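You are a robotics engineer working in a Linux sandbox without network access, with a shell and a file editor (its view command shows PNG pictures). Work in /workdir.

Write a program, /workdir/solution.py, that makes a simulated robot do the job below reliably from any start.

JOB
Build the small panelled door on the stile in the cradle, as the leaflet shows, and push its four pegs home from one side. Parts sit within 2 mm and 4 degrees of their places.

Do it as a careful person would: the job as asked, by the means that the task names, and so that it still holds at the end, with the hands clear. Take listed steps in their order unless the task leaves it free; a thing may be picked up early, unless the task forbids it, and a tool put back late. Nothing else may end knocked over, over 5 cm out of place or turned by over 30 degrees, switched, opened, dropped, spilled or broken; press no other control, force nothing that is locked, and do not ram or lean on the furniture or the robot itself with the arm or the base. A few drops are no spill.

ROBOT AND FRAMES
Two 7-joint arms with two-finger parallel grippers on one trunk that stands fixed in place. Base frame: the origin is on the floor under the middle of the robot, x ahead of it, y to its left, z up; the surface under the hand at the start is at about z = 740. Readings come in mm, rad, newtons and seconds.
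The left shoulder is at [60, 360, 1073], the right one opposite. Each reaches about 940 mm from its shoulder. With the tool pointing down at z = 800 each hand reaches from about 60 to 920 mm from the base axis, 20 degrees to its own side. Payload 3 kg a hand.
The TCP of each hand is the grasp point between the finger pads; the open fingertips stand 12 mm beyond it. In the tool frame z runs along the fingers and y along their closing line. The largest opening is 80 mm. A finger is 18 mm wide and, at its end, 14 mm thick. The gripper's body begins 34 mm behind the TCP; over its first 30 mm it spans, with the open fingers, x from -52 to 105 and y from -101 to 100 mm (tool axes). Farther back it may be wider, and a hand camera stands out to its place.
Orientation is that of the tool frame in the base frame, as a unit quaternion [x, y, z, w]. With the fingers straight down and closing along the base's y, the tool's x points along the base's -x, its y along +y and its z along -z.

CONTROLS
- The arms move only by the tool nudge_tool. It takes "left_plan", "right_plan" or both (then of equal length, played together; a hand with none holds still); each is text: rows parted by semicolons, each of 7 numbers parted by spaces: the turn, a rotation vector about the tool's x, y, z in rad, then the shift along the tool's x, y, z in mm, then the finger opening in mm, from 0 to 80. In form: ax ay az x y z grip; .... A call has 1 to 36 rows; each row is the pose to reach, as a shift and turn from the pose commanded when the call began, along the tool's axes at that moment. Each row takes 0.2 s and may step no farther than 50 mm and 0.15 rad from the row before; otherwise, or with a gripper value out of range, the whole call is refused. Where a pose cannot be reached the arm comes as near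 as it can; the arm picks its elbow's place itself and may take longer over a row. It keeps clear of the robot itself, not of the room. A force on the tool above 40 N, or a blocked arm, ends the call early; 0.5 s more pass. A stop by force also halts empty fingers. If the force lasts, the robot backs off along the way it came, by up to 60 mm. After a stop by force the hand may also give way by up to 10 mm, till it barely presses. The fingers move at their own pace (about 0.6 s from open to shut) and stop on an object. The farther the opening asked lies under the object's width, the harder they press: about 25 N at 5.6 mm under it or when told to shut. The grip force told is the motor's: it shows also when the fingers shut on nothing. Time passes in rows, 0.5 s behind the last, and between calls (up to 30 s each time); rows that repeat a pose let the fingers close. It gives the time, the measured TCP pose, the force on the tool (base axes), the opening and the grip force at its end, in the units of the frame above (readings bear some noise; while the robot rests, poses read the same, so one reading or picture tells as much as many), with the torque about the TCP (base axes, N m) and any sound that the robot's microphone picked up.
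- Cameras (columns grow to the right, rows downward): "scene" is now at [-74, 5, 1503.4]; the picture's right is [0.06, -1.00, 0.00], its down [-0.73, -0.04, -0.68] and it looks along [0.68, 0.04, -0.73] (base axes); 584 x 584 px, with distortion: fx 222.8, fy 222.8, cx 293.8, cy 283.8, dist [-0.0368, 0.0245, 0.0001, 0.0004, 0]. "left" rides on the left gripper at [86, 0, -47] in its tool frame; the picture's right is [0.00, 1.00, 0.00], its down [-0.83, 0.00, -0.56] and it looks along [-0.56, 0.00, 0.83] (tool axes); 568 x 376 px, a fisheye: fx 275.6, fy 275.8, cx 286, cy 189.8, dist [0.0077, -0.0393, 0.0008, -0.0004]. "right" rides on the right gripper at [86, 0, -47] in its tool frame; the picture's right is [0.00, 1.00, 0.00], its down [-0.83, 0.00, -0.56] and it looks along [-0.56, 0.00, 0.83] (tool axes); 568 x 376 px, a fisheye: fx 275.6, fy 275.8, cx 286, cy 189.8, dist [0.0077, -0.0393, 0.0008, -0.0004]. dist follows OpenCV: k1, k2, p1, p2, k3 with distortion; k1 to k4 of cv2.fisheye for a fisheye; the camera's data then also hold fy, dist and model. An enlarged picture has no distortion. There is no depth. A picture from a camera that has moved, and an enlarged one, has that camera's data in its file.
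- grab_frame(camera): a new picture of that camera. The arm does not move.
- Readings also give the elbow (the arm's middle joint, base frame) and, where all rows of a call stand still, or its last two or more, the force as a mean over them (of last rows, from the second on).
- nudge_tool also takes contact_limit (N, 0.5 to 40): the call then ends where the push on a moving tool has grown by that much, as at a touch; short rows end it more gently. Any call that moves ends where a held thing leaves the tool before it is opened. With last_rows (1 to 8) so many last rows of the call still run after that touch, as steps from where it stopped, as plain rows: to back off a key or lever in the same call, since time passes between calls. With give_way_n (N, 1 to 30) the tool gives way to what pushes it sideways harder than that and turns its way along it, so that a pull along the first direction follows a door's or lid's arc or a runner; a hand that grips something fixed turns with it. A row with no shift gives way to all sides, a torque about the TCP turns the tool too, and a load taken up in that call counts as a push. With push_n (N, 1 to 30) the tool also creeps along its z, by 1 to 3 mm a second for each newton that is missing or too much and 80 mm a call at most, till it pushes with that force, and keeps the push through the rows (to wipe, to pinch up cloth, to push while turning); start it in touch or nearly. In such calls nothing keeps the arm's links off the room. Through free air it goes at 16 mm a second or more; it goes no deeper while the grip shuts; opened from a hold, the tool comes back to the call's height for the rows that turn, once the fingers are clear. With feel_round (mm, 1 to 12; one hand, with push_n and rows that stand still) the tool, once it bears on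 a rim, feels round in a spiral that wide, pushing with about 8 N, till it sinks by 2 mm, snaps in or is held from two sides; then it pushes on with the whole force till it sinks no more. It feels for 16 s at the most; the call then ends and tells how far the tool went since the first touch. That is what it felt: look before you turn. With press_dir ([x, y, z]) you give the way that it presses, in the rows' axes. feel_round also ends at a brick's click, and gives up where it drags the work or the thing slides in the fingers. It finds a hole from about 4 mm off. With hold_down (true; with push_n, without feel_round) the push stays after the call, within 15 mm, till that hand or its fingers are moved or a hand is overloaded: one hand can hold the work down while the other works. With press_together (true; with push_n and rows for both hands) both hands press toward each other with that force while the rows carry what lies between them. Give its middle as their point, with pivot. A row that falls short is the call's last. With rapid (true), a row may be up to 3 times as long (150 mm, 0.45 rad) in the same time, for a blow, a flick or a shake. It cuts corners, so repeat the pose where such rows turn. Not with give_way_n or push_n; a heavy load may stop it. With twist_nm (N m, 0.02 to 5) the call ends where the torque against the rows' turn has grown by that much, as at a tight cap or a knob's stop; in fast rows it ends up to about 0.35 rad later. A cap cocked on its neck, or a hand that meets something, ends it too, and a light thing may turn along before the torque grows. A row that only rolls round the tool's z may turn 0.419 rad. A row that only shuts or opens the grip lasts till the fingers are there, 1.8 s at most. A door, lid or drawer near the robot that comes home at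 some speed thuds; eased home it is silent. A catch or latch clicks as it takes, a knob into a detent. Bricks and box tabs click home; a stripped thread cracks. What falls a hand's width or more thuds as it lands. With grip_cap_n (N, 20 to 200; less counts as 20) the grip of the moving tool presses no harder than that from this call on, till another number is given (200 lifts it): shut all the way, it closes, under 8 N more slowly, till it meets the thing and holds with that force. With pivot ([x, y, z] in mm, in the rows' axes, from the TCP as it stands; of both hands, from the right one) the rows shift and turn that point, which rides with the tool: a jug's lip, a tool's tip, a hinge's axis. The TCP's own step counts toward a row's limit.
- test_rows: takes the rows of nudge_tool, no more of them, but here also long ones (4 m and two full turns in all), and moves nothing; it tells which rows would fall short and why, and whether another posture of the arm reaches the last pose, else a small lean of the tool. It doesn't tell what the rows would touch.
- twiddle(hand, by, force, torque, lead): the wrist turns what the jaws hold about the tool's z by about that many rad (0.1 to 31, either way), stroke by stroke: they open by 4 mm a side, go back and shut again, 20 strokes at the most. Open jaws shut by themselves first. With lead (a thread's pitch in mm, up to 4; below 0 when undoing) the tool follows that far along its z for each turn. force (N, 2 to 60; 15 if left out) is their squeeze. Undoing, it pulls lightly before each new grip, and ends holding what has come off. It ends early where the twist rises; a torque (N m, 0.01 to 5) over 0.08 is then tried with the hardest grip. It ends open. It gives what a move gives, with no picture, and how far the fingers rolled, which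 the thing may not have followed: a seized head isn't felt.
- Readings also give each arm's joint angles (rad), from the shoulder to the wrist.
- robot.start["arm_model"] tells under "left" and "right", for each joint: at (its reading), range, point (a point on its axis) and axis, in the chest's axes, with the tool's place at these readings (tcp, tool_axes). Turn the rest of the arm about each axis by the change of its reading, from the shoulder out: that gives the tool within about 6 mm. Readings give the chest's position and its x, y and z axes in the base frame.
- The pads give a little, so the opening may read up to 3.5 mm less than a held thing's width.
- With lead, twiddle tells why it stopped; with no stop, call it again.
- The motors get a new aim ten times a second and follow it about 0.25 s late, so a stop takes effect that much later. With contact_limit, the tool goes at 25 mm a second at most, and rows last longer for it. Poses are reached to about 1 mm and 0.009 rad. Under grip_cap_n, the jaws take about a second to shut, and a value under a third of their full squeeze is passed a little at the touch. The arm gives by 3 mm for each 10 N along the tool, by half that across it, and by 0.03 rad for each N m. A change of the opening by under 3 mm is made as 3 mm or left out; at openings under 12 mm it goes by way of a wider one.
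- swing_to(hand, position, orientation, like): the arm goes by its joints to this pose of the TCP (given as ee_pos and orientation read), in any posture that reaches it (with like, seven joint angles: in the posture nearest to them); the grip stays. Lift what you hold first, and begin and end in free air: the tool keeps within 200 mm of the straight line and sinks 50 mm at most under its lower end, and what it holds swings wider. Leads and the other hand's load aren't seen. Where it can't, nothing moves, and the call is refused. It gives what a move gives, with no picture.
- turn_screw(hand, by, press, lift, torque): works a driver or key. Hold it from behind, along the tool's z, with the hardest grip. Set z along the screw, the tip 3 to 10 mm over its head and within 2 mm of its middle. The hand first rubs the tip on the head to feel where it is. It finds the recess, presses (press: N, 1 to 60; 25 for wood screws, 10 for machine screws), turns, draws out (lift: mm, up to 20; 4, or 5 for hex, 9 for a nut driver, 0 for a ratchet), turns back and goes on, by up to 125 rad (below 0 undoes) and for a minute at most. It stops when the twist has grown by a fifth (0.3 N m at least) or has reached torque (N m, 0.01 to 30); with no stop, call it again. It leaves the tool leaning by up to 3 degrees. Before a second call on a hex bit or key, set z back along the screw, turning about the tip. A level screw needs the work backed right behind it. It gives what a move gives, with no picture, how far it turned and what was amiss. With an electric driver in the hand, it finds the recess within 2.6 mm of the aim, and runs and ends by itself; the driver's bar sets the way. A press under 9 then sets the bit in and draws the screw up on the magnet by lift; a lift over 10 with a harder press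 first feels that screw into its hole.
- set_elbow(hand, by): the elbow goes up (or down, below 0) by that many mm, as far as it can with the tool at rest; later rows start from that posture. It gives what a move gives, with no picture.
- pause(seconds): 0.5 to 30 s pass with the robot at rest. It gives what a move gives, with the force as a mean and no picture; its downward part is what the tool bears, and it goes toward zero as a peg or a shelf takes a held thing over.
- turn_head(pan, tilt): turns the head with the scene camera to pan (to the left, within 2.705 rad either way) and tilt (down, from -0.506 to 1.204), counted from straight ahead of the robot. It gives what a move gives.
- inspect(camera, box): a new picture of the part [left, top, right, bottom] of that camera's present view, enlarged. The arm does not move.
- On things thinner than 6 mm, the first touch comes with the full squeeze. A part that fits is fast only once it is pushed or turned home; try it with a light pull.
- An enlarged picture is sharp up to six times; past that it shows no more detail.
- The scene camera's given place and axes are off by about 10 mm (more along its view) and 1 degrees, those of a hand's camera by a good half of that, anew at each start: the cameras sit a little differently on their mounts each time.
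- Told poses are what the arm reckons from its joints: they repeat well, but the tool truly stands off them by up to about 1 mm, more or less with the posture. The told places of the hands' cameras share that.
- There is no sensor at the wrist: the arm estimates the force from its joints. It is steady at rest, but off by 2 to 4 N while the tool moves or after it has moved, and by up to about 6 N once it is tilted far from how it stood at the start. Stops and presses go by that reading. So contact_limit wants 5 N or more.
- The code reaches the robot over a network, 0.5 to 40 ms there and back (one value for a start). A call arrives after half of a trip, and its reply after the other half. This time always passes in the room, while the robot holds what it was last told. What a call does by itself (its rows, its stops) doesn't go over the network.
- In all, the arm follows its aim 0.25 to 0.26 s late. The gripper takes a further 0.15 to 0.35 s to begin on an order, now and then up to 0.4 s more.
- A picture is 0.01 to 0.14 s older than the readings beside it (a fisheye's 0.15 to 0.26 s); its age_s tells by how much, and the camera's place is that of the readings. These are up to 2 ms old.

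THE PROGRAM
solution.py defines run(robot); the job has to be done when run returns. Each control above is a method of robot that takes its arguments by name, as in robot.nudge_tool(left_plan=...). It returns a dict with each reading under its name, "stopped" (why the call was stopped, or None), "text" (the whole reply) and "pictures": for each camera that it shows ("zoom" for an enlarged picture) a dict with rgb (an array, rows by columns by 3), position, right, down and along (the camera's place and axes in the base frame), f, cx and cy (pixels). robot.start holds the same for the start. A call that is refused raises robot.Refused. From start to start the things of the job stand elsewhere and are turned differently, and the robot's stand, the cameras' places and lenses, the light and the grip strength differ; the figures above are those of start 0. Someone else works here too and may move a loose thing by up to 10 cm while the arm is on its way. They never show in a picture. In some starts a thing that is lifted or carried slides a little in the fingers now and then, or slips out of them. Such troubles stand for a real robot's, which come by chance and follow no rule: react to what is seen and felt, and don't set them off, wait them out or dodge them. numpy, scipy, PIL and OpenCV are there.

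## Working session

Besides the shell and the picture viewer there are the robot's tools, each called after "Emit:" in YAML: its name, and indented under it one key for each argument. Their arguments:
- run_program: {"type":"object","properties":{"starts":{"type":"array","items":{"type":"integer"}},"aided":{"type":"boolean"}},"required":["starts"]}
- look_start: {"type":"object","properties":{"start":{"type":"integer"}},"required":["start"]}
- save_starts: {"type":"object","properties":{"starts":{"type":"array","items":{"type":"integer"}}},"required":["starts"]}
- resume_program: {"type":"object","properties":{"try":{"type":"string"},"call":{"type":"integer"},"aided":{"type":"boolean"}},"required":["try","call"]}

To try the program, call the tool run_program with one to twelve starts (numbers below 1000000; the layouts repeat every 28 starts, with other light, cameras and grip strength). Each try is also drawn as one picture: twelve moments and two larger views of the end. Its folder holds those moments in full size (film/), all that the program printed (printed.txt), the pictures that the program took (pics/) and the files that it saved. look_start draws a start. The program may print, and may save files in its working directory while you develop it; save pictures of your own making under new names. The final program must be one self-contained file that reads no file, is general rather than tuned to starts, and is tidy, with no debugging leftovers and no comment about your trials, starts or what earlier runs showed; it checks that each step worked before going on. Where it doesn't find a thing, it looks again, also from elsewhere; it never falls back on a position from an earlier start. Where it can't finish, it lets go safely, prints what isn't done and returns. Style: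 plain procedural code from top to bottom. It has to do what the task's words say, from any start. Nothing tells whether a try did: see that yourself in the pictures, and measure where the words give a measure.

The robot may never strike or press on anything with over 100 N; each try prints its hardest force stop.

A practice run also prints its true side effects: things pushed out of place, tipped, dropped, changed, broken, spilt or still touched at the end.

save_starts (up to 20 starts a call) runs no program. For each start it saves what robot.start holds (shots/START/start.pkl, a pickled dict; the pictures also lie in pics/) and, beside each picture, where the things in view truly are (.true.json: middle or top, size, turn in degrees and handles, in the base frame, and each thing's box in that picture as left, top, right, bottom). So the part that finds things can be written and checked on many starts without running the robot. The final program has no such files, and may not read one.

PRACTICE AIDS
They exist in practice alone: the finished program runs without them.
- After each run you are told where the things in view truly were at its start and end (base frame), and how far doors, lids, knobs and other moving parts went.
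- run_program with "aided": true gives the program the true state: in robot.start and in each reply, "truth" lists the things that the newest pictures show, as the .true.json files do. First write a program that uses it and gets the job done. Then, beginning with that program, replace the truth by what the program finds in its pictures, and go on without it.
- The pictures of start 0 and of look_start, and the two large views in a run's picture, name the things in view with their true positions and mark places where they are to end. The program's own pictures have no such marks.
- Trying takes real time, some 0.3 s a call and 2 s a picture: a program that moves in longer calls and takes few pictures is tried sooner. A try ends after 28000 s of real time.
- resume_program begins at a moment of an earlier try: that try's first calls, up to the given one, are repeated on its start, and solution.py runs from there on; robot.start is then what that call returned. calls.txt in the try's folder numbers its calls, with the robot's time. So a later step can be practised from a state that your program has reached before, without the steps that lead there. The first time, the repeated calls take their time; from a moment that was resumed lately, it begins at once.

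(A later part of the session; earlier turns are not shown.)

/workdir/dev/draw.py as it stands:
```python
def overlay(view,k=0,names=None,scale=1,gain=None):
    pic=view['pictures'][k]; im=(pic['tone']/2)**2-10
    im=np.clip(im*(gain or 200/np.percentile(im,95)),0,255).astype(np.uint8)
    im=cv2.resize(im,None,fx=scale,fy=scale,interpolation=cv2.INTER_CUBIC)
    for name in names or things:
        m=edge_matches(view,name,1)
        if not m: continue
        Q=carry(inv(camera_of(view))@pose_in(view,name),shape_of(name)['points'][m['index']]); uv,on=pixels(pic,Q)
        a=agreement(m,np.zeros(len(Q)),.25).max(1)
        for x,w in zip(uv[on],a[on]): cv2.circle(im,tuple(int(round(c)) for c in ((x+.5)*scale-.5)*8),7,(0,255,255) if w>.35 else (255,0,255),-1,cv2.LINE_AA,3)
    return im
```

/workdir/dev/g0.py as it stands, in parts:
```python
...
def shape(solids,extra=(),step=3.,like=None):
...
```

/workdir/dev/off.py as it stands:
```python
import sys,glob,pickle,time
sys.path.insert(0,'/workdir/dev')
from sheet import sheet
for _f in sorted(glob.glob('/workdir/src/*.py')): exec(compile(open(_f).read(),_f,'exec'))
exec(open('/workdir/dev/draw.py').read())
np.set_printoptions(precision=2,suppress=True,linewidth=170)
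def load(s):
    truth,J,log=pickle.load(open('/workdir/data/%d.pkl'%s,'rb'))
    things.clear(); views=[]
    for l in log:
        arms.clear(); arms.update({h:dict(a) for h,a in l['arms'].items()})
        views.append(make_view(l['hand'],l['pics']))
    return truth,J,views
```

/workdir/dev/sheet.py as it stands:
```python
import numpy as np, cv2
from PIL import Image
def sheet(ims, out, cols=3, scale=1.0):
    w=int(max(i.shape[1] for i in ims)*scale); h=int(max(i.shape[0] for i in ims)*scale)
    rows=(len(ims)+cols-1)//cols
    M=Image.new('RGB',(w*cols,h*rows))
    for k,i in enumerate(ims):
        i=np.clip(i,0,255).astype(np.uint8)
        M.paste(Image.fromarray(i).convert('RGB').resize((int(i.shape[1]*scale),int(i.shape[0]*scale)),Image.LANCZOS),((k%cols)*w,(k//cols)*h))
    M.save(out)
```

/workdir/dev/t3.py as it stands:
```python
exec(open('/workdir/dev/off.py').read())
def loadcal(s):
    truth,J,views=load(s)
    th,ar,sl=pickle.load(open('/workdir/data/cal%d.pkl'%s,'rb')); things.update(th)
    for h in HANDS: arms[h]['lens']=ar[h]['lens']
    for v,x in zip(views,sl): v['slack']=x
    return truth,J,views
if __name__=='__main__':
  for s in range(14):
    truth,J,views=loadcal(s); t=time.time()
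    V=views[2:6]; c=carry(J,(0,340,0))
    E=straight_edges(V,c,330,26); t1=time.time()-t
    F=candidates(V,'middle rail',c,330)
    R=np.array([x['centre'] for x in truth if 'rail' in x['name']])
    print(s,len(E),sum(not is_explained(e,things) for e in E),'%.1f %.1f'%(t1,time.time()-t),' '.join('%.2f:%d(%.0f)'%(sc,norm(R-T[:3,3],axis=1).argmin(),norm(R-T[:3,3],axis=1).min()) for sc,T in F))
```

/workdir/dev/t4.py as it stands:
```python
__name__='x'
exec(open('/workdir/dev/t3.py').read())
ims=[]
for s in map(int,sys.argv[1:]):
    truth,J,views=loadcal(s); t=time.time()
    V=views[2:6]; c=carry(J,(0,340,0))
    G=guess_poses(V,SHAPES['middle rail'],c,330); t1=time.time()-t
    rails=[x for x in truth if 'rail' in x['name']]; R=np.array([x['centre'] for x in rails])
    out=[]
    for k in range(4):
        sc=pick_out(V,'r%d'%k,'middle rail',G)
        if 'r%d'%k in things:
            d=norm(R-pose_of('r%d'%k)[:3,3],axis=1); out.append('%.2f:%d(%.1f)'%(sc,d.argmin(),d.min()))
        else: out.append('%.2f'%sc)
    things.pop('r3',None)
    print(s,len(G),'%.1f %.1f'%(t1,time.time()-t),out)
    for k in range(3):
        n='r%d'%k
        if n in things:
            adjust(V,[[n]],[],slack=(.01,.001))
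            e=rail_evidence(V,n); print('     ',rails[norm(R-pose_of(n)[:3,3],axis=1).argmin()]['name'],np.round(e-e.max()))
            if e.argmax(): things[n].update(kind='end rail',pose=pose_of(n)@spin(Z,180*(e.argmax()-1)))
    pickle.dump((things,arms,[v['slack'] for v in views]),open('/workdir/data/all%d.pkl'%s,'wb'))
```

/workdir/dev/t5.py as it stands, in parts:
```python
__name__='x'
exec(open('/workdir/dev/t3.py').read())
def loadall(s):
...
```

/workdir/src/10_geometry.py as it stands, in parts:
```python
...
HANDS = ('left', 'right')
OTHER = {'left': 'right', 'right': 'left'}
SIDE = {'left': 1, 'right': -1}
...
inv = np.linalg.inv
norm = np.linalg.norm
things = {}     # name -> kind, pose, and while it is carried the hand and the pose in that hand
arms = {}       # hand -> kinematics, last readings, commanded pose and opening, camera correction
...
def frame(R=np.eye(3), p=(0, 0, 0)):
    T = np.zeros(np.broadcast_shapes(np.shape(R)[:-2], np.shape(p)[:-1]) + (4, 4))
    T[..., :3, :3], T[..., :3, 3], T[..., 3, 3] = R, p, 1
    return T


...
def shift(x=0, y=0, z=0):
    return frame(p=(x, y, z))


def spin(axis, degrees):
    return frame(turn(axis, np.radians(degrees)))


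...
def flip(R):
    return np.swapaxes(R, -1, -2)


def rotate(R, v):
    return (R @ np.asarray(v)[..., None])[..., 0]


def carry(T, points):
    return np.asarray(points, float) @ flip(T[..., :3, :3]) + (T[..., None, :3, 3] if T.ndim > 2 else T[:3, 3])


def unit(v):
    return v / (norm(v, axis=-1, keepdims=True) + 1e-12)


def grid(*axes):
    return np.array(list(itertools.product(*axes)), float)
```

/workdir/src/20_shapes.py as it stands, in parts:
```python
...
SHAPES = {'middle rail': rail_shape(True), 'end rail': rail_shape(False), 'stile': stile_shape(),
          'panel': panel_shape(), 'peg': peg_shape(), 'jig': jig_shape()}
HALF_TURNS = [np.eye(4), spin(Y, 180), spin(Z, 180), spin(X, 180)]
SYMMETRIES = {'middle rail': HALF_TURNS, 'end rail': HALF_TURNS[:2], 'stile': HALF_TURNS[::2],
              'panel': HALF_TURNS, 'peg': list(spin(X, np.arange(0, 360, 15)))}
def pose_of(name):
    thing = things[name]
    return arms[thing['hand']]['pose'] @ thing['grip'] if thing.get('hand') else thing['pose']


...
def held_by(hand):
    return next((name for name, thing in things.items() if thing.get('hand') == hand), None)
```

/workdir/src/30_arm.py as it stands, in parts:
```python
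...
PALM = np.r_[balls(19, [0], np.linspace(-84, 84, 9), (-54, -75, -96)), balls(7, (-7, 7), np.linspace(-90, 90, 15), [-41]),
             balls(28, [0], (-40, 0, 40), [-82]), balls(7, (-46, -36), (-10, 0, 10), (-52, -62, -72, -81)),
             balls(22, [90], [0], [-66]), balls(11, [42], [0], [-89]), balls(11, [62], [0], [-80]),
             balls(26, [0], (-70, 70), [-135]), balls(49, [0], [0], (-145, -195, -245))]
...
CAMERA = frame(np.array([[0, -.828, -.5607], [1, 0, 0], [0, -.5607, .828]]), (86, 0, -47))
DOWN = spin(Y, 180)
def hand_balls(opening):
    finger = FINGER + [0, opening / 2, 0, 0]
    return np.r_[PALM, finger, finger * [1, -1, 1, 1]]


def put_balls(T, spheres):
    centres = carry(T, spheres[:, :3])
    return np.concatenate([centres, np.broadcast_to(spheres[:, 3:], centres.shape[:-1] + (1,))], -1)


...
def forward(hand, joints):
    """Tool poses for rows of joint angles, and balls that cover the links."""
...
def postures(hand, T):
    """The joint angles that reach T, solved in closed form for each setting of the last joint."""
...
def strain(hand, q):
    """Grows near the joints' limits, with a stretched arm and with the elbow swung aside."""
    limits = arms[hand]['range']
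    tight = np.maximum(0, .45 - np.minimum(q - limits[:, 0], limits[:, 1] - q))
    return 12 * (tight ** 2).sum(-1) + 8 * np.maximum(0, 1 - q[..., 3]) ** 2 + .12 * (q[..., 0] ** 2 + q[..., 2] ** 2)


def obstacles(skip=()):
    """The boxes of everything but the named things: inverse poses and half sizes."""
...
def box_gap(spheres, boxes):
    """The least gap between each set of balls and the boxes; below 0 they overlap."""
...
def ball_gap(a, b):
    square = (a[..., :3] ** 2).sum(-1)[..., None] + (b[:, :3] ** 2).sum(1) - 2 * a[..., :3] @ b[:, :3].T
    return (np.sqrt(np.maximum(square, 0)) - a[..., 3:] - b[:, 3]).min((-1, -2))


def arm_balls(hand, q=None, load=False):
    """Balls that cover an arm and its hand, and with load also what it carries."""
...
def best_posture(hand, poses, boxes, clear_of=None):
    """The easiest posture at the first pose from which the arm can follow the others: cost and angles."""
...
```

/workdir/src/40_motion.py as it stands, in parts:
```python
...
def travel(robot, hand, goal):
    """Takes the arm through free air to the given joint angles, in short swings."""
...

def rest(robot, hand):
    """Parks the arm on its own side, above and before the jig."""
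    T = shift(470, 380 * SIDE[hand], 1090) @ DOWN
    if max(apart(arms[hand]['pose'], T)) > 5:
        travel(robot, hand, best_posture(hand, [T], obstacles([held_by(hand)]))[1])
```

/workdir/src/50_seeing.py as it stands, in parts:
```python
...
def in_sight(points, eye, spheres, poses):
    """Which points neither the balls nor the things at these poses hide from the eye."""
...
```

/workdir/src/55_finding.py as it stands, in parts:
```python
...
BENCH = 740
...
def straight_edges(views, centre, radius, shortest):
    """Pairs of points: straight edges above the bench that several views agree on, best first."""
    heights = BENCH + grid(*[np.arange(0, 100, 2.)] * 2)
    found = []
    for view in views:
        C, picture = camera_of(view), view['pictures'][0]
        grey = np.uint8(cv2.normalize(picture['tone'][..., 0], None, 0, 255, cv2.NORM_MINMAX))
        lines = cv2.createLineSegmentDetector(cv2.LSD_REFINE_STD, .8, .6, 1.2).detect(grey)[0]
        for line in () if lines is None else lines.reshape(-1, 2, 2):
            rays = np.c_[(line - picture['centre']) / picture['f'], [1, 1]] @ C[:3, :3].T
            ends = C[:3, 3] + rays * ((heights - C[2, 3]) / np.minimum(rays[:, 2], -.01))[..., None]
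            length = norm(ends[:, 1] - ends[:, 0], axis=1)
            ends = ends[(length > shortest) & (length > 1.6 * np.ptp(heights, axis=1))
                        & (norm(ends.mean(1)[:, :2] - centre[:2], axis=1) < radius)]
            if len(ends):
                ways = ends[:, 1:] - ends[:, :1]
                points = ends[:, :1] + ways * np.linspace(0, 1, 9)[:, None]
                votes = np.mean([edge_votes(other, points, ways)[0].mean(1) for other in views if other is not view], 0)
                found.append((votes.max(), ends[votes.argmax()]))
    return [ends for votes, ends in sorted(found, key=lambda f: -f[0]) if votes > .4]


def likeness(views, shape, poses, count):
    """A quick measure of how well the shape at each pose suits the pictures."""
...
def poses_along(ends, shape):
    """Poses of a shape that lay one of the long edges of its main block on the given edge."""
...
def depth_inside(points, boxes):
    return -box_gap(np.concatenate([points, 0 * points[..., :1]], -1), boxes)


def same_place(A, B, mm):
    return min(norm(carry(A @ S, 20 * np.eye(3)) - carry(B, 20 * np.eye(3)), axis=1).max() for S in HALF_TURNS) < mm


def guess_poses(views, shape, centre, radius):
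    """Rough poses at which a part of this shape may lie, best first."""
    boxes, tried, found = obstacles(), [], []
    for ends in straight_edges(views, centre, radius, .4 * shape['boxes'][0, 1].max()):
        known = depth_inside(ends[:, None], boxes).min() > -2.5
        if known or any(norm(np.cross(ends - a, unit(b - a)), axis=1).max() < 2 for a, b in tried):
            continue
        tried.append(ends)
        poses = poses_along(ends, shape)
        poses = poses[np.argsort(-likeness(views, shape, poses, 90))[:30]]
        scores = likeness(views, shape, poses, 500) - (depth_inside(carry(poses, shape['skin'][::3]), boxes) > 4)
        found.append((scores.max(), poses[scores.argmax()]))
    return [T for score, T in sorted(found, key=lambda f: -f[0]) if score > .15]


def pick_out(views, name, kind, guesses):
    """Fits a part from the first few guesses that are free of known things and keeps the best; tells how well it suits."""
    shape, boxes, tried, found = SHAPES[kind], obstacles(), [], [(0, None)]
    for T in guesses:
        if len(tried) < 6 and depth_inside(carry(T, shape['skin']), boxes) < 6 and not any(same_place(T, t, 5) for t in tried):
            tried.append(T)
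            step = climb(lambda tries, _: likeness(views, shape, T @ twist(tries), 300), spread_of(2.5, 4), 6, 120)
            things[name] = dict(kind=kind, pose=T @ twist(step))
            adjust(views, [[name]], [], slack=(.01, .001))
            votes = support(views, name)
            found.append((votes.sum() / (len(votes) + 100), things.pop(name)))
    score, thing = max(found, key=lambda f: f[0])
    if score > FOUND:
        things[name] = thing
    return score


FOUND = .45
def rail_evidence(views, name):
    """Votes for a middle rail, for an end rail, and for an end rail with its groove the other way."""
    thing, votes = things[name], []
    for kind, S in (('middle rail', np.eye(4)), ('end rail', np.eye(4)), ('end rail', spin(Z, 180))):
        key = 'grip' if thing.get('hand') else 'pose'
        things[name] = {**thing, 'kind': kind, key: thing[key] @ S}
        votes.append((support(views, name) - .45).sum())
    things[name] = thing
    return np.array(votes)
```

```bash
cd /workdir; cat > dev/t6.py <<'E'
__name__='x'
exec(open('/workdir/dev/t3.py').read())
src=open('/workdir/src/55_finding.py').read()
src=src.replace("return [ends for votes, ends in sorted(found, key=lambda f: -f[0]) if votes > .4]","return [(votes,ends) for votes, ends in sorted(found, key=lambda f: -f[0]) if votes > .3]")
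exec(src)
for s in map(int,sys.argv[1:]):
    truth,J,views=loadcal(s); V=views[2:6]; c=carry(J,(0,340,0))
    R=np.array([x['centre'] for x in truth if 'rail' in x['name']])
    E=straight_edges(V,c,330,26); boxes=obstacles(); shape=SHAPES['middle rail']
    E=[(v,e) for v,e in E if depth_inside(e[:, None], boxes).min() < -2.5]
    rows=[]
    for v,e in E:
        ok=-1;sc=0
        if norm(R-e.mean(0),axis=1).min()<50:
            poses = poses_along(e, shape); poses = poses[np.argsort(-likeness(V, shape, poses, 90))[:30]]
            l=likeness(V, shape, poses, 500); T=poses[l.argmax()]; d=norm(R-T[:3,3],axis=1)
            if d.min()<4: ok=d.argmin(); sc=l.max()
        rows.append((v,norm(e[1]-e[0]),e[:,2].mean()-740,ok,sc))
    rows=np.array(rows); print(s,len(rows))
    key=rows[:,0]*np.minimum(rows[:,1],80)**.5*np.minimum(1,rows[:,2]/14); rank=np.argsort(np.argsort(-key))
    for k in range(3):
        m=rows[:,3]==k; print('    ',k,np.flatnonzero(m)[:5],np.sort(rank[m])[:5],rows[m][:3,[0,1,4]].ravel())
E
python3 dev/t6.py 0 1 2 3 4 5 6 > /tmp/o1 & python3 dev/t6.py 7 8 9 10 11 12 13 >/tmp/o2; wait; cat /tmp/o1 /tmp/o2
```

```text
0 421
     0 [ 17  23  30  38 181] [ 4  6  9 20 99] [  0.86  49.74   0.45   0.83 103.18   0.48   0.81 103.88   0.46]
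     1 [ 5  8 13 14 27] [22 24 25 26 29] [ 0.94 39.34  0.44  0.91 37.78  0.44  0.88 45.59  0.51]
     2 [52 59 68 69 84] [12 14 15 62 71] [  0.76  31.08   0.39   0.73  97.94   0.39   0.72 103.15   0.41]
1 465
     0 [ 13  17  62  79 144] [ 4  6 27 52 56] [  0.88  99.59   0.49   0.86 101.47   0.5    0.75 103.57   0.52]
     1 [ 9 11 22 36 37] [ 1  2  8 12 13] [  0.9  104.51   0.47   0.89  98.51   0.51   0.86 100.15   0.46]
     2 [32 46 50 54 55] [11 16 19 23 24] [  0.83 101.44   0.55   0.8  103.42   0.57   0.79 103.27   0.57]
2 426
     0 [ 6 21 31 40 46] [12 17 20 21 29] [ 0.91 38.61  0.53  0.86 76.82  0.49  0.85 34.25  0.33]
     1 [ 9 22 23 27 61] [ 6  7  9 11 26] [  0.9   71.41   0.5    0.86  99.81   0.5    0.86 102.15   0.51]
     2 [ 8 11 13 19 43] [ 1  2  4  5 18] [ 0.9  97.52  0.5   0.89 98.42  0.48  0.89 99.17  0.5 ]
3 468
     0 [ 5 10 23 31 35] [ 0  5  8 10 11] [ 0.92 67.49  0.48  0.9  93.56  0.46  0.86 99.9   0.53]
     1 [ 26  30  40 183 190] [ 6  7 12 79 81] [  0.86 101.24   0.54   0.85 102.55   0.56   0.83 102.96   0.57]
     2 [18 41 44 46 59] [ 2 13 16 17 23] [  0.88  99.92   0.52   0.83 102.51   0.61   0.82 102.45   0.58]
4 294
     0 [ 4  9 10 14 20] [ 1  6 18 27 29] [ 0.94 36.02  0.45  0.86 37.88  0.5   0.86 89.03  0.44]
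     1 [ 8 28 31 34 62] [12 14 17 31 40] [  0.86  39.62   0.33   0.81 103.33   0.56   0.81 103.43   0.55]
     2 [21 25 26 33 38] [ 7 10 11 16 20] [  0.83 103.16   0.49   0.82 102.41   0.51   0.82 100.76   0.46]
5 401
     0 [ 4 11 12 16 17] [ 1  4 15 16 17] [ 0.95 37.77  0.47  0.91 68.33  0.53  0.91 44.29  0.5 ]
     1 [20 28 31 32 56] [ 2  5  8  9 47] [  0.84 103.57   0.51   0.82 101.55   0.49   0.81 101.52   0.49]
     2 [10 14 18 21 35] [ 3  7 10 11 29] [ 0.92 31.49  0.55  0.88 35.81  0.58  0.84 74.55  0.62]
6 491
     0 [  2   9  26  78 103] [ 2  4 21 34 49] [  0.95  69.73   0.48   0.9   37.1    0.44   0.84 100.41   0.46]
     1 [11 17 37 40 43] [ 1  3  6  9 18] [  0.89  98.57   0.6    0.86 101.     0.58   0.81 100.22   0.59]
     2 [ 6 38 41 51 59] [ 7  8 14 16 22] [  0.92  40.51   0.6    0.81 102.97   0.61   0.8  102.94   0.57]
7 433
     0 [ 4 22 26 31 41] [12 13 15 17 21] [ 0.95 35.35  0.49  0.86 54.57  0.45  0.85 57.42  0.49]
     1 [ 5  6 15 24 25] [3 4 5 6 7] [ 0.95 37.71  0.47  0.93 33.02  0.46  0.89 39.95  0.45]
     2 [34 66] [23 49] [ 0.81 35.05  0.34  0.73 66.53  0.32]
8 477
     0 [33 36 43 59 81] [14 16 19 26 34] [  0.83 103.33   0.58   0.82 102.57   0.56   0.81 102.67   0.57]
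     1 [ 0  1 13 16 24] [ 3  5  9 10 15] [ 0.97 33.86  0.62  0.97 41.05  0.58  0.91 96.37  0.56]
     2 [ 4 12 27 39 42] [ 2 12 18 24 31] [ 0.96 49.16  0.31  0.91 81.16  0.35  0.84 85.25  0.34]
9 378
     0 [ 7  9 10 23 29] [ 6 12 14 15 17] [ 0.91 58.09  0.46  0.9  57.4   0.49  0.89 38.02  0.48]
     1 [ 1 17 19 22 47] [ 3  7 11 20 24] [  0.96  59.33   0.54   0.85  71.84   0.46   0.84 101.78   0.58]
     2 [14 24 28 97] [ 1  8 10 37] [  0.89  96.18   0.45   0.83  96.09   0.48   0.82 105.99   0.49]
10 374
     0 [16 17 21 23 26] [ 2  3  5 10 12] [ 0.84 52.87  0.47  0.84 40.25  0.47  0.83 91.94  0.59]
     1 [40 55 69 81 84] [11 17 20 23 27] [ 0.74 89.85  0.55  0.69 40.92  0.51  0.67 98.8   0.49]
     2 [ 4 12 13 27 62] [ 28  44  46  55 114] [ 0.94 27.72  0.36  0.86 27.94  0.32  0.86 33.81  0.32]
11 429
     0 [11 29 31 32 33] [ 1  7  8  9 10] [  0.88 100.41   0.48   0.82 101.05   0.51   0.81 102.83   0.53]
     1 [ 6 14 16 18 25] [ 3  6 13 16 20] [ 0.92 33.68  0.44  0.87 31.02  0.5   0.86 99.8   0.48]
     2 [ 9 10 13 37 43] [21 27 31 32 33] [ 0.88 32.64  0.44  0.88 49.01  0.42  0.88 32.54  0.42]
12 426
     0 [ 8 22 24 25 32] [ 3  4  7 20 27] [  0.91  55.81   0.47   0.83  33.72   0.43   0.83 103.55   0.48]
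     1 [12 14 16 27 36] [ 2  5 12 13 17] [  0.89  61.83   0.54   0.88  39.08   0.49   0.88 101.25   0.55]
     2 [ 1  4 13 33 35] [ 8 11 14 16 19] [ 0.95 56.22  0.51  0.92 34.54  0.51  0.89 41.05  0.5 ]
13 415
     0 [17 26 34 36 38] [ 3  9 12 13 15] [  0.88  92.69   0.48   0.83  99.73   0.45   0.82 103.11   0.47]
     1 [15 18 29 30 31] [21 22 49 54 70] [ 0.88 35.25  0.45  0.85 27.58  0.29  0.83 38.83  0.56]
     2 [ 7 20 21 24 42] [ 0  4  6 17 19] [ 0.91 98.09  0.38  0.85 98.45  0.45  0.84 40.77  0.35]
```

```bash
cd /workdir; python3 - <<'E'
p='/workdir/src/55_finding.py'; s=open(p).read()
s=s.replace("""                found.append((votes.max(), ends[votes.argmax()]))
    return [ends for votes, ends in sorted(found, key=lambda f: -f[0]) if votes > .4]""","""                a, b = ends[votes.argmax()]
                found.append((votes.max() * min(norm(b - a), 80) ** .5 * min(a[2] + b[2] - 2 * BENCH, 28), np.array([a, b])))
    return [ends for _, ends in sorted(found, key=lambda f: -f[0])]""")
s=s.replace("""        if known or any(norm(np.cross(ends - a, unit(b - a)), axis=1).max() < 2 for a, b in tried):""","""        if known or len(tried) > 60 or any(norm(np.cross(ends - a, unit(b - a)), axis=1).max() < 1.5 for a, b in tried):""")
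s=s.replace("""        if len(tried) < 6 and depth_inside(carry(T, shape['skin']), boxes) < 6 and not any(same_place(T, t, 5) for t in tried):
""","""        if len(tried) > (5 if max(f[0] for f in found) > FOUND else 20):
            break
        if depth_inside(carry(T, shape['skin']), boxes) < 6 and not any(same_place(T, t, 5) for t in tried):
""")
open(p,'w').write(s)
E
sed -i 's/for k in range(4):/for k in range(3):/' dev/t4.py
export OMP_NUM_THREADS=1 OPENBLAS_NUM_THREADS=1; python3 dev/t4.py 0 1 2 3 4 5 6 > /tmp/o1 & python3 dev/t4.py 7 8 9 10 11 12 13 >/tmp/o2; wait; cat /tmp/o1 /tmp/o2 | grep -v '^   '
python3 - <<'E'
exec(open('/workdir/dev/off.py').read())
load(0)
for h in HANDS:
    a=arms[h]; print(a['points'],a['axes'],a['range'].T); print(carry(inv(a['tool']),a['points'][4:]))
E
```

```text
0 42 9.2 12.2 ['0.72:1(0.8)', '0.62:0(1.4)', '0.72:2(1.2)']
1 54 8.5 11.4 ['0.71:2(0.9)', '0.64:0(1.2)', '0.59:1(0.5)']
2 54 8.6 11.5 ['0.73:1(0.5)', '0.72:2(0.6)', '0.61:0(0.6)']
3 57 8.9 11.8 ['0.72:1(1.4)', '0.68:2(0.9)', '0.59:0(1.0)']
4 46 7.1 10.1 ['0.59:1(1.0)', '0.59:2(0.5)', '0.53:0(0.8)']
5 51 8.7 11.7 ['0.69:2(1.1)', '0.63:1(1.8)', '0.61:0(1.5)']
6 52 9.7 12.7 ['0.72:0(0.3)', '0.71:2(0.5)', '0.70:1(0.5)']
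7 47 8.7 11.6 ['0.65:0(1.5)', '0.65:2(1.1)', '0.63:1(0.8)']
8 54 9.2 13.0 ['0.62:1(0.9)', '0.61:0(1.3)', '0.61:2(1.6)']
9 48 8.5 11.4 ['0.68:1(1.1)', '0.67:0(0.4)', '0.64:2(0.6)']
10 46 8.4 11.3 ['0.64:0(1.3)', '0.62:1(1.0)', '0.56:2(1.2)']
11 49 8.7 11.5 ['0.69:2(0.4)', '0.65:0(0.8)', '0.65:1(0.6)']
12 43 9.8 13.0 ['0.70:2(1.4)', '0.68:0(1.3)', '0.65:1(1.3)']
13 48 9.3 12.4 ['0.68:1(0.6)', '0.71:2(1.0)', '0.63:0(0.9)']
[[  60.   360.1 1073. ]
 [  60.   360.1 1073. ]
 [  48.5  361.1 1388.8]
 [ 129.2  343.9 1391.8]
 [ 500.   265.5 1288.6]
 [ 500.   265.5 1288.6]
 [ 586.   247.4 1181.6]] [[ 0.    0.   -1.  ]
 [ 0.08  1.    0.  ]
 [ 0.04 -0.   -1.  ]
 [ 0.21  0.98  0.  ]
 [-0.87  0.18  0.46]
 [ 0.21  0.98  0.  ]
 [ 0.   -0.    1.  ]] [[-2.86 -1.73 -2.86  0.1  -2.86 -0.58 -3.65]
 [ 2.86  1.73  2.86  3.04  2.86  3.12  2.08]]
[[  86.06   18.15 -206.97]
 [  86.06   18.15 -206.97]
 [   0.03    0.02 -100.  ]]
[[  60.  -359.9 1073. ]
 [  60.  -359.9 1073. ]
 [  14.4 -362.8 1385.7]
 [  95.4 -352.6 1397.6]
 [ 479.8 -305.6 1332.3]
 [ 479.8 -305.6 1332.3]
 [ 567.  -295.1 1225.1]] [[ 0.    0.    1.  ]
 [-0.06  1.    0.  ]
 [-0.14 -0.01  0.99]
 [-0.12  0.99 -0.01]
 [ 0.92  0.11 -0.37]
 [-0.12  0.99  0.  ]
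 [-0.    0.   -1.  ]] [[-2.86 -1.73 -2.86  0.1  -2.86 -0.58 -3.65]
 [ 2.86  1.73  2.86  3.04  2.86  3.12  2.08]]
[[  87.35  -10.51 -207.02]
 [  87.35  -10.51 -207.02]
 [  -0.08   -0.02 -100.  ]]
```

```bash
cd /workdir; wc -l src/*; sed -n 60,220p src/55_finding.py
```

```text
   85 src/10_geometry.py
  143 src/20_shapes.py
  168 src/30_arm.py
  103 src/40_motion.py
  203 src/50_seeing.py
  189 src/55_finding.py
  891 total
def edge_map(picture):
    """Edge strength by direction, in 12 steps of the half circle, spread over a few pixels."""
    if 'edges' not in picture:
        gx, gy = (cv2.Sobel(picture['tone'], -1, *order) / 4 for order in ((1, 0), (0, 1)))
        a, b = (cv2.GaussianBlur(m.sum(2), (0, 0), .8) for m in (gx * gx - gy * gy, 2 * gx * gy))
        slope, angle = np.hypot(a, b) ** .5, np.arctan2(b, a) / 2
        rows, columns = np.float32(np.indices(slope.shape))
        beside = [cv2.remap(slope, columns + k * np.cos(angle), rows + k * np.sin(angle), cv2.INTER_LINEAR) for k in (-1, 1)]
        ridge = (slope >= np.maximum(*beside)) * slope ** 2 / (slope ** 2 + (1.5 * picture['grain']) ** 2)
        layers = [ridge * np.clip(1.7 - 1.2 * abs((angle * 12 / np.pi - k + 6) % 12 - 6), 0, 1) for k in range(12)]
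        picture['edges'] = np.uint8([np.minimum(255, 960 * cv2.GaussianBlur(np.float32(m), (0, 0), 1.5)) for m in layers])
    return picture['edges']


def edge_votes(view, points, ways):
    """How strong an edge the view's first picture has at each point along its way, and whether it shows the point."""
    picture, to_camera = view['pictures'][0], np.float32(inv(camera_of(view)))
    Q = np.float32(points) @ to_camera[:3, :3].T + to_camera[:3, 3]
    D = np.float32(ways) @ to_camera[:3, :3].T
    uv, on = pixels(picture, Q)
    uv = np.int32(uv + .5) * on[..., None]
    angle = np.arctan2(Q[..., 2] * D[..., 0] - Q[..., 0] * D[..., 2], Q[..., 1] * D[..., 2] - Q[..., 2] * D[..., 1])
    return edge_map(picture)[np.int32(np.rint(angle * 12 / np.pi)) % 12, uv[..., 1], uv[..., 0]] * on / np.float32(255), on


def straight_edges(views, centre, radius, shortest):
    """Pairs of points: straight edges above the bench that several views agree on, best first."""
    heights = BENCH + grid(*[np.arange(0, 100, 2.)] * 2)
    found = []
    for view in views:
        C, picture = camera_of(view), view['pictures'][0]
        grey = np.uint8(cv2.normalize(picture['tone'][..., 0], None, 0, 255, cv2.NORM_MINMAX))
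        lines = cv2.createLineSegmentDetector(cv2.LSD_REFINE_STD, .8, .6, 1.2).detect(grey)[0]
        for line in () if lines is None else lines.reshape(-1, 2, 2):
            rays = np.c_[(line - picture['centre']) / picture['f'], [1, 1]] @ C[:3, :3].T
            ends = C[:3, 3] + rays * ((heights - C[2, 3]) / np.minimum(rays[:, 2], -.01))[..., None]
            length = norm(ends[:, 1] - ends[:, 0], axis=1)
            ends = ends[(length > shortest) & (length > 1.6 * np.ptp(heights, axis=1))
                        & (norm(ends.mean(1)[:, :2] - centre[:2], axis=1) < radius)]
            if len(ends):
                ways = ends[:, 1:] - ends[:, :1]
                points = ends[:, :1] + ways * np.linspace(0, 1, 9)[:, None]
                votes = np.mean([edge_votes(other, points, ways)[0].mean(1) for other in views if other is not view], 0)
                a, b = ends[votes.argmax()]
                found.append((votes.max() * min(norm(b - a), 80) ** .5 * min(a[2] + b[2] - 2 * BENCH, 28), np.array([a, b])))
    return [ends for _, ends in sorted(found, key=lambda f: -f[0])]


def likeness(views, shape, poses, count):
    """A quick measure of how well the shape at each pose suits the pictures."""
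    some = np.random.default_rng(0).permutation(len(shape['points']))[:count]
    points, ways = carry(poses, shape['points'][some]), shape['ways'][some] @ flip(poses[:, :3, :3])
    total, number = 0, 0
    for view in views:
        eye = rotate(flip(poses[:, :3, :3]), camera_of(view)[:3, 3] - poses[:, :3, 3])
        shown = FACING[id(shape)][:, some][(eye @ AROUND.T).argmax(1)]
        total = total + (edge_votes(view, points, ways)[0] * shown).sum(1)
        number = number + shown.sum(1)
    return total / np.maximum(number, 1) - (carry(poses, shape['corners'])[..., 2].min(1) < BENCH - 4)


AROUND = unit(np.random.default_rng(0).normal(size=(160, 3)))
FACING = {id(shape): np.array([facing(shape, 400 * way) for way in AROUND]) for kind, shape in SHAPES.items() if kind != 'jig'}


def poses_along(ends, shape):
    """Poses of a shape that lay one of the long edges of its main block on the given edge."""
    half, way = shape['boxes'][0, 1], unit(ends[1] - ends[0])
    side = unit(np.cross(Z, way))
    axes = np.roll(np.eye(3), half.argmax() + 1, axis=1)
    play = max(0, half.max() - norm(ends[1] - ends[0]) / 2) + 3
    rolls = frame(np.c_[side, np.cross(way, side), way], ends.mean(0)) @ spin(Z, np.arange(0, 360, 12))
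    corners = frame(p=grid([(axes @ half)[0]], (axes @ half)[1] * np.array([-1, 1]), np.arange(-play, play + 1, 3.5)))
    return (rolls[:, None] @ corners @ frame(axes)).reshape(-1, 4, 4)


def depth_inside(points, boxes):
    return -box_gap(np.concatenate([points, 0 * points[..., :1]], -1), boxes)


def same_place(A, B, mm):
    return min(norm(carry(A @ S, 20 * np.eye(3)) - carry(B, 20 * np.eye(3)), axis=1).max() for S in HALF_TURNS) < mm


def guess_poses(views, shape, centre, radius):
    """Rough poses at which a part of this shape may lie, best first."""
    boxes, tried, found = obstacles(), [], []
    for ends in straight_edges(views, centre, radius, .4 * shape['boxes'][0, 1].max()):
        known = depth_inside(ends[:, None], boxes).min() > -2.5
        if known or len(tried) > 60 or any(norm(np.cross(ends - a, unit(b - a)), axis=1).max() < 1.5 for a, b in tried):
            continue
        tried.append(ends)
        poses = poses_along(ends, shape)
        poses = poses[np.argsort(-likeness(views, shape, poses, 90))[:30]]
        scores = likeness(views, shape, poses, 500) - (depth_inside(carry(poses, shape['skin'][::3]), boxes) > 4)
        found.append((scores.max(), poses[scores.argmax()]))
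    return [T for score, T in sorted(found, key=lambda f: -f[0]) if score > .15]


def pick_out(views, name, kind, guesses):
    """Fits a part from the first few guesses that are free of known things and keeps the best; tells how well it suits."""
    shape, boxes, tried, found = SHAPES[kind], obstacles(), [], [(0, None)]
    for T in guesses:
        if len(tried) > (5 if max(f[0] for f in found) > FOUND else 20):
            break
        if depth_inside(carry(T, shape['skin']), boxes) < 6 and not any(same_place(T, t, 5) for t in tried):
            tried.append(T)
            step = climb(lambda tries, _: likeness(views, shape, T @ twist(tries), 300), spread_of(2.5, 4), 6, 120)
            things[name] = dict(kind=kind, pose=T @ twist(step))
            adjust(views, [[name]], [], slack=(.01, .001))
            votes = support(views, name)
            found.append((votes.sum() / (len(votes) + 100), things.pop(name)))
    score, thing = max(found, key=lambda f: f[0])
    if score > FOUND:
        things[name] = thing
    return score


FOUND = .45


def rail_evidence(views, name):
    """Votes for a middle rail, for an end rail, and for an end rail with its groove the other way."""
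    thing, votes = things[name], []
    for kind, S in (('middle rail', np.eye(4)), ('end rail', np.eye(4)), ('end rail', spin(Z, 180))):
        key = 'grip' if thing.get('hand') else 'pose'
        things[name] = {**thing, 'kind': kind, key: thing[key] @ S}
        votes.append((support(views, name) - .45).sum())
    things[name] = thing
    return np.array(votes)
```

```bash
cd /workdir; cat > src/60_planning.py <<'E'
# ---------------------------------------------------------------- choosing grips and postures

PLAY = 10           # the jaws open this much wider than the part
STAND_OFF = 70      # the hand looks at a part from this far before it takes it
HAND_OVER = 4       # what passing a part to the other hand costs against other choices


def face_grips(shape, axis, middle, half, spots, price=0, cover=.55):
    """Tool poses on a part, with widths and costs, that close along an axis on a block with the pads at the spots."""
    axes = np.roll(np.eye(3), 1 - axis, axis=1)
    turns = (frame(axes) @ spin(Y, np.arange(0, 360, 15))[:, None] @ np.array(HALF_TURNS[::2])).reshape(-1, 4, 4)
    tools = (frame(p=spots)[:, None] @ turns @ shift(z=-3)).reshape(-1, 4, 4)
    pads = carry(tools, grid(np.linspace(-8, 8, 5), [0], np.linspace(-5, 11, 5)))
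    on_face = (abs(pads - middle) <= half).all(2).mean(1)
    palm = box_gap(put_balls(tools, PALM), (frame(p=-shape['boxes'][:, 0]), shape['boxes'][:, 1]))
    cost = price + 1.5 * (1 - on_face) + (norm(tools[:, :3, 3], axis=1) / 70) ** 2 + np.maximum(0, 8 - palm) / 12
    good = (on_face >= cover) & (palm > 3)
    return dict(tool=tools[good], width=np.full(good.sum(), 2. * half[axis]), cost=cost[good])


def grips_of(kind):
    shape = SHAPES[kind]
    middle, half = shape['boxes'][0]
    if kind == 'peg':
        grips = face_grips(shape, 1, middle, (7, 6.5, 7), [(-14.5, 0, 0)], cover=0)
        slanted = (abs(grips['tool'][:, 0, 2] - .7) < .25) & (grips['tool'][:, 2, 2] < 0)
        sets = [dict(tool=spin(X, roll) @ grips['tool'][slanted], width=grips['width'][slanted],
                     cost=grips['cost'][slanted] + abs(roll) / 60) for roll in (0, -15, 15)]
    elif kind == 'panel':
        sets = [face_grips(shape, 0, middle, (7, 28.5, 38), grid([0], (-22, -8, 0, 8, 22), (-34, -29, 29, 34)))]
    elif kind == 'stile':
        along = (-70, -25, 0, 25, 70)
        sets = [face_grips(shape, 0, middle, half, grid([0], along, (-8, 8))),
                face_grips(shape, 2, middle, half, grid((-4, 4), along, [0]))]
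    else:
        along = (-40, -20, 0, 20, 40)
        sets = [face_grips(shape, 1, middle, half, grid((-6, -2, 2, 6), [0], along)),
                face_grips(shape, 0, middle, half, grid([0], (-10, 0, 10), along))]
        sets += [face_grips(shape, 0, (0, 0, z), (3.9, 13, 14), [(0, 0, z)], 1) for z in (-68, 68)]
    return {key: np.concatenate([grips[key] for grips in sets]) for key in sets[0]}


GRIPS = {kind: grips_of(kind) for kind in SHAPES if kind != 'jig'}


def swept_hand(width):
    """Balls that cover a hand as it comes up to a part of this width, shuts, opens and leaves."""
    spheres = hand_balls(width + PLAY)
    fingers = spheres[len(PALM):]
    return np.r_[spheres, hand_balls(width)[len(PALM):], fingers - [0, 0, 15, 0], fingers - [0, 0, 30, 0], spheres - [0, 0, 45, 0]]


def crowding(hand, tools, widths, boxes, stroke):
    """A cost for each tool pose and its straight stroke: infinite out of reach or where the hand would touch something."""
    cost = np.zeros(len(tools))
    shifts = frame(p=np.linspace(0, 1, 2 + int(norm(stroke) / 45))[:, None] * stroke)
    for T in shifts[[0, -1]]:
        local = rotate(flip(tools[:, :3, :3]), arms[hand]['points'][0] - carry(T, tools[:, :3, 3])) + [0, 0, 207]
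        cost[(np.hypot(norm(local[:, :2], axis=1) - 88, local[:, 2]) > 716) | (local[:, 2] > 520)] = np.inf
    for width in set(widths):
        for k, T in enumerate(shifts):
            live = np.flatnonzero(np.isfinite(cost) & (widths == width))
            if len(live):
                gap = box_gap(put_balls(T @ tools[live], hand_balls(width) if k else swept_hand(width)), boxes)
                cost[live] = np.maximum(cost[live], np.where(gap < 2.2, np.inf, np.maximum(0, 8 - gap) / 6))
    return cost


def boxes_near(point, skip):
    to_box, half = obstacles(skip)
    near = norm(np.maximum(abs(carry(to_box, [point])[:, 0]) - half, 0), axis=1) < 330
    return to_box[near], half[near]


def ways_in(name, goals):
    """The goals, each with every turn of the part that leaves it looking the same."""
    return [dict(goal, pose=goal['pose'] @ S) for goal in goals for S in SYMMETRIES[things[name]['kind']]]


def placing_costs(name, hand, grips, goals):
    """For each goal and grip, how hard it is to put the part there, before the arm's posture is known."""
    return np.array([goal['cost'] + crowding(hand, goal['pose'] @ grips['tool'], grips['width'],
                                             boxes_near(goal['pose'][:3, 3], [name]), -goal['way'] * (goal['depth'] + 35))
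                     for goal in goals])


def plan_placing(name, hand, tool, goals, costs):
    """The cheapest goal for a part held at tool: cost, goal and the posture in which to arrive before it."""
    best, other = (np.inf, None, None), arm_balls(OTHER[hand], resting_posture(OTHER[hand]))
    for k in np.argsort(costs)[:12]:
        if costs[k] < best[0]:
            goal, T = goals[k], goals[k]['pose'] @ tool
            poses = [frame(p=-goal['way'] * back) @ T for back in np.linspace(goal['depth'] + 35, 0, 2 + goal['depth'] // 60)]
            cost, posture = best_posture(hand, poses + [T @ shift(z=-45)], obstacles([name]), other)
            best = min(best, (costs[k] + cost, goal, posture), key=lambda b: b[0])
    return best


def cheapest_grip(name, hand, costs, goals, plan_taking, ceiling=np.inf):
    """Weighs grips by what plan_taking(index) asks for them and by what is still to do with the part afterwards."""
    grips = GRIPS[things[name]['kind']]
    live = np.flatnonzero(np.isfinite(costs))
    placing = placing_costs(name, hand, {key: rows[live] for key, rows in grips.items()}, goals)
    passing = HAND_OVER + np.maximum(0, 1 - norm(grips['tool'][live, :3, 3], axis=1) / 40)
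    least = costs[live] + np.minimum(placing.min(0, initial=np.inf), passing)
    best, found = (ceiling, None), 0
    for k in np.argsort(least):
        if least[k] + .3 < best[0] and found < 25:
            onward = min(plan_placing(name, hand, grips['tool'][live[k]], goals, placing[:, k])[0], passing[k])
            if costs[live[k]] + onward < best[0]:
                cost, plan = plan_taking(live[k])
                found += np.isfinite(cost)
                if costs[live[k]] + onward + cost < best[0]:
                    best = costs[live[k]] + onward + cost, dict(plan, hand=hand, width=grips['width'][live[k]],
                                                                tool=grips['tool'][live[k]])
    return best


def way_out(name):
    """How a part leaves its place: pegs along their axis, all else upwards."""
    T = pose_of(name)
    return -35 * T[:3, 0] if things[name]['kind'] == 'peg' and T[2, 3] > BENCH + 35 else 60 * Z


def plan_pick(name, goals):
    """The best way to pick a part up. At the edge of its reach the hand takes it askew, and it settles in the jaws."""
    grips, T, stroke = GRIPS[things[name]['kind']], pose_of(name), way_out(name)
    boxes, best = boxes_near(T[:3, 3], [name]), (np.inf, None)
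    for size in (0, 6, 9, 12, 15, 18):
        for hand, skew in itertools.product(HANDS, {size, -size}):
            tools = T @ grips['tool'] @ shift(z=3) @ spin(X, skew) @ shift(z=-3)
            costs = grips['cost'] + size / 6 + crowding(hand, tools, grips['width'] + size / 3, boxes, stroke)
            other = arm_balls(OTHER[hand], resting_posture(OTHER[hand]))

            def plan_taking(k):
                poses = [tools[k] @ shift(z=-STAND_OFF), tools[k], frame(p=stroke) @ tools[k]]
                cost, posture = best_posture(hand, poses, obstacles(), other)
                return cost, dict(posture=posture, skew=skew)
            best = min(best, cheapest_grip(name, hand, costs, goals, plan_taking, best[0]), key=lambda b: b[0])
        if best[0] < size / 6 + 3 + HAND_OVER:
            break
    return best[1]


def plan_hand_over(name, goals):
    """The best grip for the other hand, and postures in which the two hands meet over the bench."""
    thing, grips = things[name], GRIPS[things[name]['kind']]
    giver, taker, held = thing['hand'], OTHER[thing['hand']], inv(thing['grip'])
    rotations = Rotation.random(3000, random_state=0).as_matrix()
    boxes, giver_hand = obstacles([name]), put_balls(held, swept_hand(thing['width']))
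    middle = carry(pose_of('jig'), (-190, 0, 190)) * [1, .3, 1]

    def plan_taking(k):
        tool, best = grips['tool'][k], (np.inf, None)
        gap = ball_gap(put_balls(tool, swept_hand(grips['width'][k])), giver_hand)
        if gap < 10:
            return best
        natural = sum(rotations @ T[:3, 2] @ (.5, -.7 * SIDE[hand], -.5) for hand, T in ((giver, held), (taker, tool)))
        for T in frame(rotations[np.argsort(-natural)[:12]], middle):
            if box_gap(put_balls(T, np.r_[giver_hand, put_balls(tool, swept_hand(40))]), boxes) > 30:
                cost, offer = best_posture(giver, [T @ held, T @ held @ shift(z=-STAND_OFF)], boxes)
                if cost < best[0]:
                    more, posture = best_posture(taker, [T @ tool @ shift(z=-STAND_OFF), T @ tool], boxes, arm_balls(giver, offer))
                    best = min(best, (cost + more, dict(offer=offer, posture=posture, skew=0)), key=lambda b: b[0])
        return best[0] + max(0, 25 - gap) / 15, best[1]
    apart_enough = norm(grips['tool'][:, :3, 3] - held[:3, 3], axis=1) > 30
    return cheapest_grip(name, taker, np.where(apart_enough, grips['cost'], np.inf), goals, plan_taking)[1]


def viewpoint(hand, points, azimuth, elevation, distance, keep_off=None):
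    """A posture from which the hand's camera sees the points, as nearly as can be from the given side."""
    target, boxes, best = np.mean(points, 0), obstacles([held_by(hand)]), (np.inf, None)
    other = arm_balls(OTHER[hand], load=True)
    keep_off = other if keep_off is None else np.r_[other, keep_off]
    changes = grid(np.arange(-60, 61, 15), (0, -12, 12, 24), (0, -30, 30), (8, -6, 20))
    costs = abs(changes - [0, 0, 0, 8]) @ (1 / 40, 1 / 30, 1 / 100, 1 / 50)
    aiming = frame(np.array([[0, 0, 1], [1, 0, 0], [0, 1, 0.]]))
    for cost, (aside, up, roll, dip) in zip(np.sort(costs), changes[np.argsort(costs)]):
        C = frame(p=target) @ spin(Z, azimuth + aside) @ spin(Y, elevation + up) @ aiming @ shift(z=-distance)
        if cost + .1 < best[0]:
            T = C @ spin(X, -dip) @ spin(Z, roll) @ inv(CAMERA)
            spheres = put_balls(T, hand_balls(80))
            if box_gap(spheres, boxes) > 25 and ball_gap(spheres, keep_off) > 25:
                cost += 4 * (1 - in_sight(points, C[:3, 3], arm_balls(OTHER[hand]), {}).mean())
                strained, posture = best_posture(hand, [T], boxes, keep_off)
                best = min(best, (cost + strained, posture), key=lambda b: b[0])
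    return best[1]
E
python3 - <<'E'
p='/workdir/src/40_motion.py'; s=open(p).read()
i=s.index('def rest(')
s=s[:i]+'''def resting_posture(hand):
    """The arm on its own side, above and before the jig."""
    if 'rest' not in arms[hand]:
        options = postures(hand, shift(470, 380 * SIDE[hand], 1090) @ DOWN)
        arms[hand]['rest'] = options[strain(hand, options).argmin()]
    return arms[hand]['rest']


def rest(robot, hand):
    if abs(arms[hand]['joints'] - resting_posture(hand)).max() > .15:
        travel(robot, hand, resting_posture(hand))
'''
open(p,'w').write(s)
E
cat > dev/t7.py <<'E'
__name__='x'
exec(open('/workdir/dev/t3.py').read())
def loadall(s):
    truth,J,views=load(s)
    th,ar,sl=pickle.load(open('/workdir/data/all%d.pkl'%s,'rb')); things.update(th)
    for h in HANDS:
        arms[h]['joints']=resting_posture(h); arms[h]['pose']=forward(h,arms[h]['joints'])[0]
    return truth,J,views
def G(T,way,depth): return dict(pose=pose_of('stile')@T,way=way,depth=depth,cost=0)
def hold(name,plan,q):
    h=plan['hand']; things[name].update(hand=h,grip=inv(plan['tool']),width=plan['width'])
def desc(T): return 'p%s z%s'%(np.round(T[:3,3]),np.round(T[:3,2],1))
def sim(name,goals):
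    t=time.time(); goals=ways_in(name,goals); p=plan_pick(name,goals)
    if not p: print('  ',name,'NO PICK'); things.pop(name); return
    out='pick %s w%d sk%d %s'%(p['hand'],p['width'],p['skew'],desc(pose_of(name)@p['tool'])); hold(name,p,None)
    for k in range(4):
        th=things[name]; tool=inv(th['grip'])
        c,goal,q=plan_placing(name,th['hand'],tool,goals,placing_costs(name,th['hand'],dict(tool=tool[None],width=np.array([th['width']])),goals)[:,0])
        if goal: break
        p=plan_hand_over(name,goals)
        if not p: out+=' NO HANDOVER'; break
        out+=' -> %s w%d'%(p['hand'],p['width']); hold(name,p,None)
    if goal:
        out+=' place %.1f %s'%(c,desc(goal['pose']@tool)); things[name].update(hand=None,pose=goal['pose'])
    else: things.pop(name); out+=' FAIL'
    print('  ',name,out,'%.1fs'%(time.time()-t),flush=True); return goal
print({k:len(v['cost']) for k,v in GRIPS.items()})
for s in map(int,sys.argv[1:]):
    truth,J,views=loadall(s); print(s,J[1,3])
    rails=['r0','r1','r2']; mid=[r for r in rails if things[r]['kind']=='middle rail'][0]; ends=[r for r in rails if r!=mid]
    ends.sort(key=lambda r:-pose_of(r)[2,3])
    saved={r:things[r] for r in ends if pose_of(r)[2,3]>pose_of(mid)[2,3]+10 and norm(pose_of(r)[:3,3]-pose_of(mid)[:3,3])<110}
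    for r in saved: things.pop(r)
    sim(mid,[G(shift(z=72),-Z,29)]); things.update(saved)
    gs=[G(shift(0,126.1,72)@spin(Z,180),-Z,29),G(shift(0,-126.1,72),-Z,29)]
    for r in ends:
        g=sim(r,gs)
        if g: gs=[x for x in gs if norm(x['pose'][:3,3]-g['pose'][:3,3])>5]
    sim('near panel',[G(shift(0,63,71.4),-Z,140)]); sim('far panel',[G(shift(0,-63,71.4),-Z,140)])
    sim('top stile',[G(shift(z=144)@UPSIDE_DOWN,-Z,29)])
    for k,(y,z) in enumerate(((126.1,5.1),(-126.1,5.1),(126.1,139),(-126.1,139))): sim('peg %d'%(k+1),[G(shift(-11,y,z),X,21)])
E
export OMP_NUM_THREADS=1 OPENBLAS_NUM_THREADS=1; timeout 500 python3 dev/t7.py 6 > /tmp/o1 2>&1 & timeout 500 python3 dev/t7.py 5 >/tmp/o2 2>&1; wait; cat /tmp/o1 /tmp/o2
```

```text
{'middle rail': 788, 'end rail': 788, 'stile': 288, 'panel': 192, 'peg': 18}
6 -120.0
   r1 pick left w40 sk0 p[696. 153. 799.] z[ 0.5  0.1 -0.9] place 0.0 p[ 786. -120.  889.] z[ 0.9  0.  -0.5] 0.2s
   r2 pick left w40 sk0 p[872. 110. 771.] z[ 0.5  0.  -0.9] place 0.3 p[782.   6. 869.] z[ 0.9  0.  -0.5] 0.0s
   r0 pick left w40 sk0 p[805. 331. 764.] z[ 0. -0. -1.] -> right w40 place 0.0 p[ 787. -246.  870.] z[ 0.7  0.  -0.7] 1.1s
   near panel pick right w14 sk0 p[ 821. -418.  848.] z[ 0.   0.3 -1. ] place 0.3 p[791. -66. 904.] z[ 0.   0.3 -1. ] 0.1s
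   far panel pick right w14 sk-12 p[ 896. -388.  843.] z[ 0.  0. -1.] place 0.0 p[ 791. -205.  899.] z[ 0.  0. -1.] 0.2s
   top stile pick right w22 sk0 p[673. -85. 783.] z[ 0.  0. -1.] place 0.0 p[ 791. -145.  951.] z[ 0.  0. -1.] 0.1s
   peg 1 pick right w13 sk0 p[ 704. -355.  793.] z[ 0.7  0.2 -0.6] place 1.0 p[763.   6. 803.] z[ 0.7  0.  -0.7] 0.2s
   peg 2 pick right w13 sk0 p[ 704. -395.  793.] z[ 0.7  0.2 -0.6] place 1.0 p[ 763. -246.  803.] z[ 0.7  0.  -0.7] 0.2s
   peg 3 pick right w13 sk0 p[ 704. -435.  793.] z[ 0.5  0.  -0.8] place 0.8 p[763.   6. 937.] z[ 0.5  0.2 -0.8] 0.3s
   peg 4 pick right w13 sk0 p[ 704. -475.  793.] z[ 0.5  0.  -0.8] place 0.8 p[ 764. -246.  937.] z[ 0.5  0.  -0.9] 0.4s
{'middle rail': 788, 'end rail': 788, 'stile': 288, 'panel': 192, 'peg': 18}
5 80.0
   r0 pick left w40 sk0 p[718. 406. 806.] z[ 0.5  0.  -0.9] place 0.1 p[785.  80. 888.] z[ 1.  0. -0.] 0.1s
   r2 pick left w40 sk0 p[696. 333. 796.] z[-0.3  0.  -1. ] place 0.0 p[789. -46. 849.] z[ 1.   0.  -0.3] 0.1s
   r1 pick left w40 sk0 p[805. 507. 769.] z[ 0.2 -0.4 -0.9] place 0.3 p[785. 206. 887.] z[1.  0.  0.3] 0.1s
   near panel pick right w14 sk0 p[ 820. -218.  844.] z[-0. -0. -1.] -> left w14 place 0.0 p[790. 165. 899.] z[-0. -0. -1.] 0.2s
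   far panel pick right w14 sk12 p[ 895. -219.  844.] z[-0.   0.3 -1. ] -> left w14 -> right w14 -> left w14 -> right w14 FAIL 0.6s
   top stile pick left w22 sk0 p[672. 115. 783.] z[-0. -0. -1.] place 0.1 p[790. 105. 951.] z[-0. -0. -1.] 0.1s
   peg 1 pick left w13 sk0 p[ 702. -155.  793.] z[ 0.9  0.  -0.5] place 0.8 p[762. 205. 803.] z[ 0.9  0.1 -0.5] 0.1s
   peg 2 pick left w13 sk0 p[ 702. -195.  793.] z[ 0.9  0.  -0.5] place 0.8 p[762. -46. 803.] z[ 0.9 -0.  -0.5] 0.2s
   peg 3 pick right w13 sk0 p[ 703. -235.  794.] z[ 0.5 -0.  -0.8] place 0.8 p[763. 204. 937.] z[ 0.5  0.6 -0.6] 0.9s
   peg 4 pick right w13 sk0 p[ 703. -275.  794.] z[ 0.5 -0.  -0.8] place 0.8 p[763. -49. 935.] z[0.5 0.8 0.2] 0.4s
```

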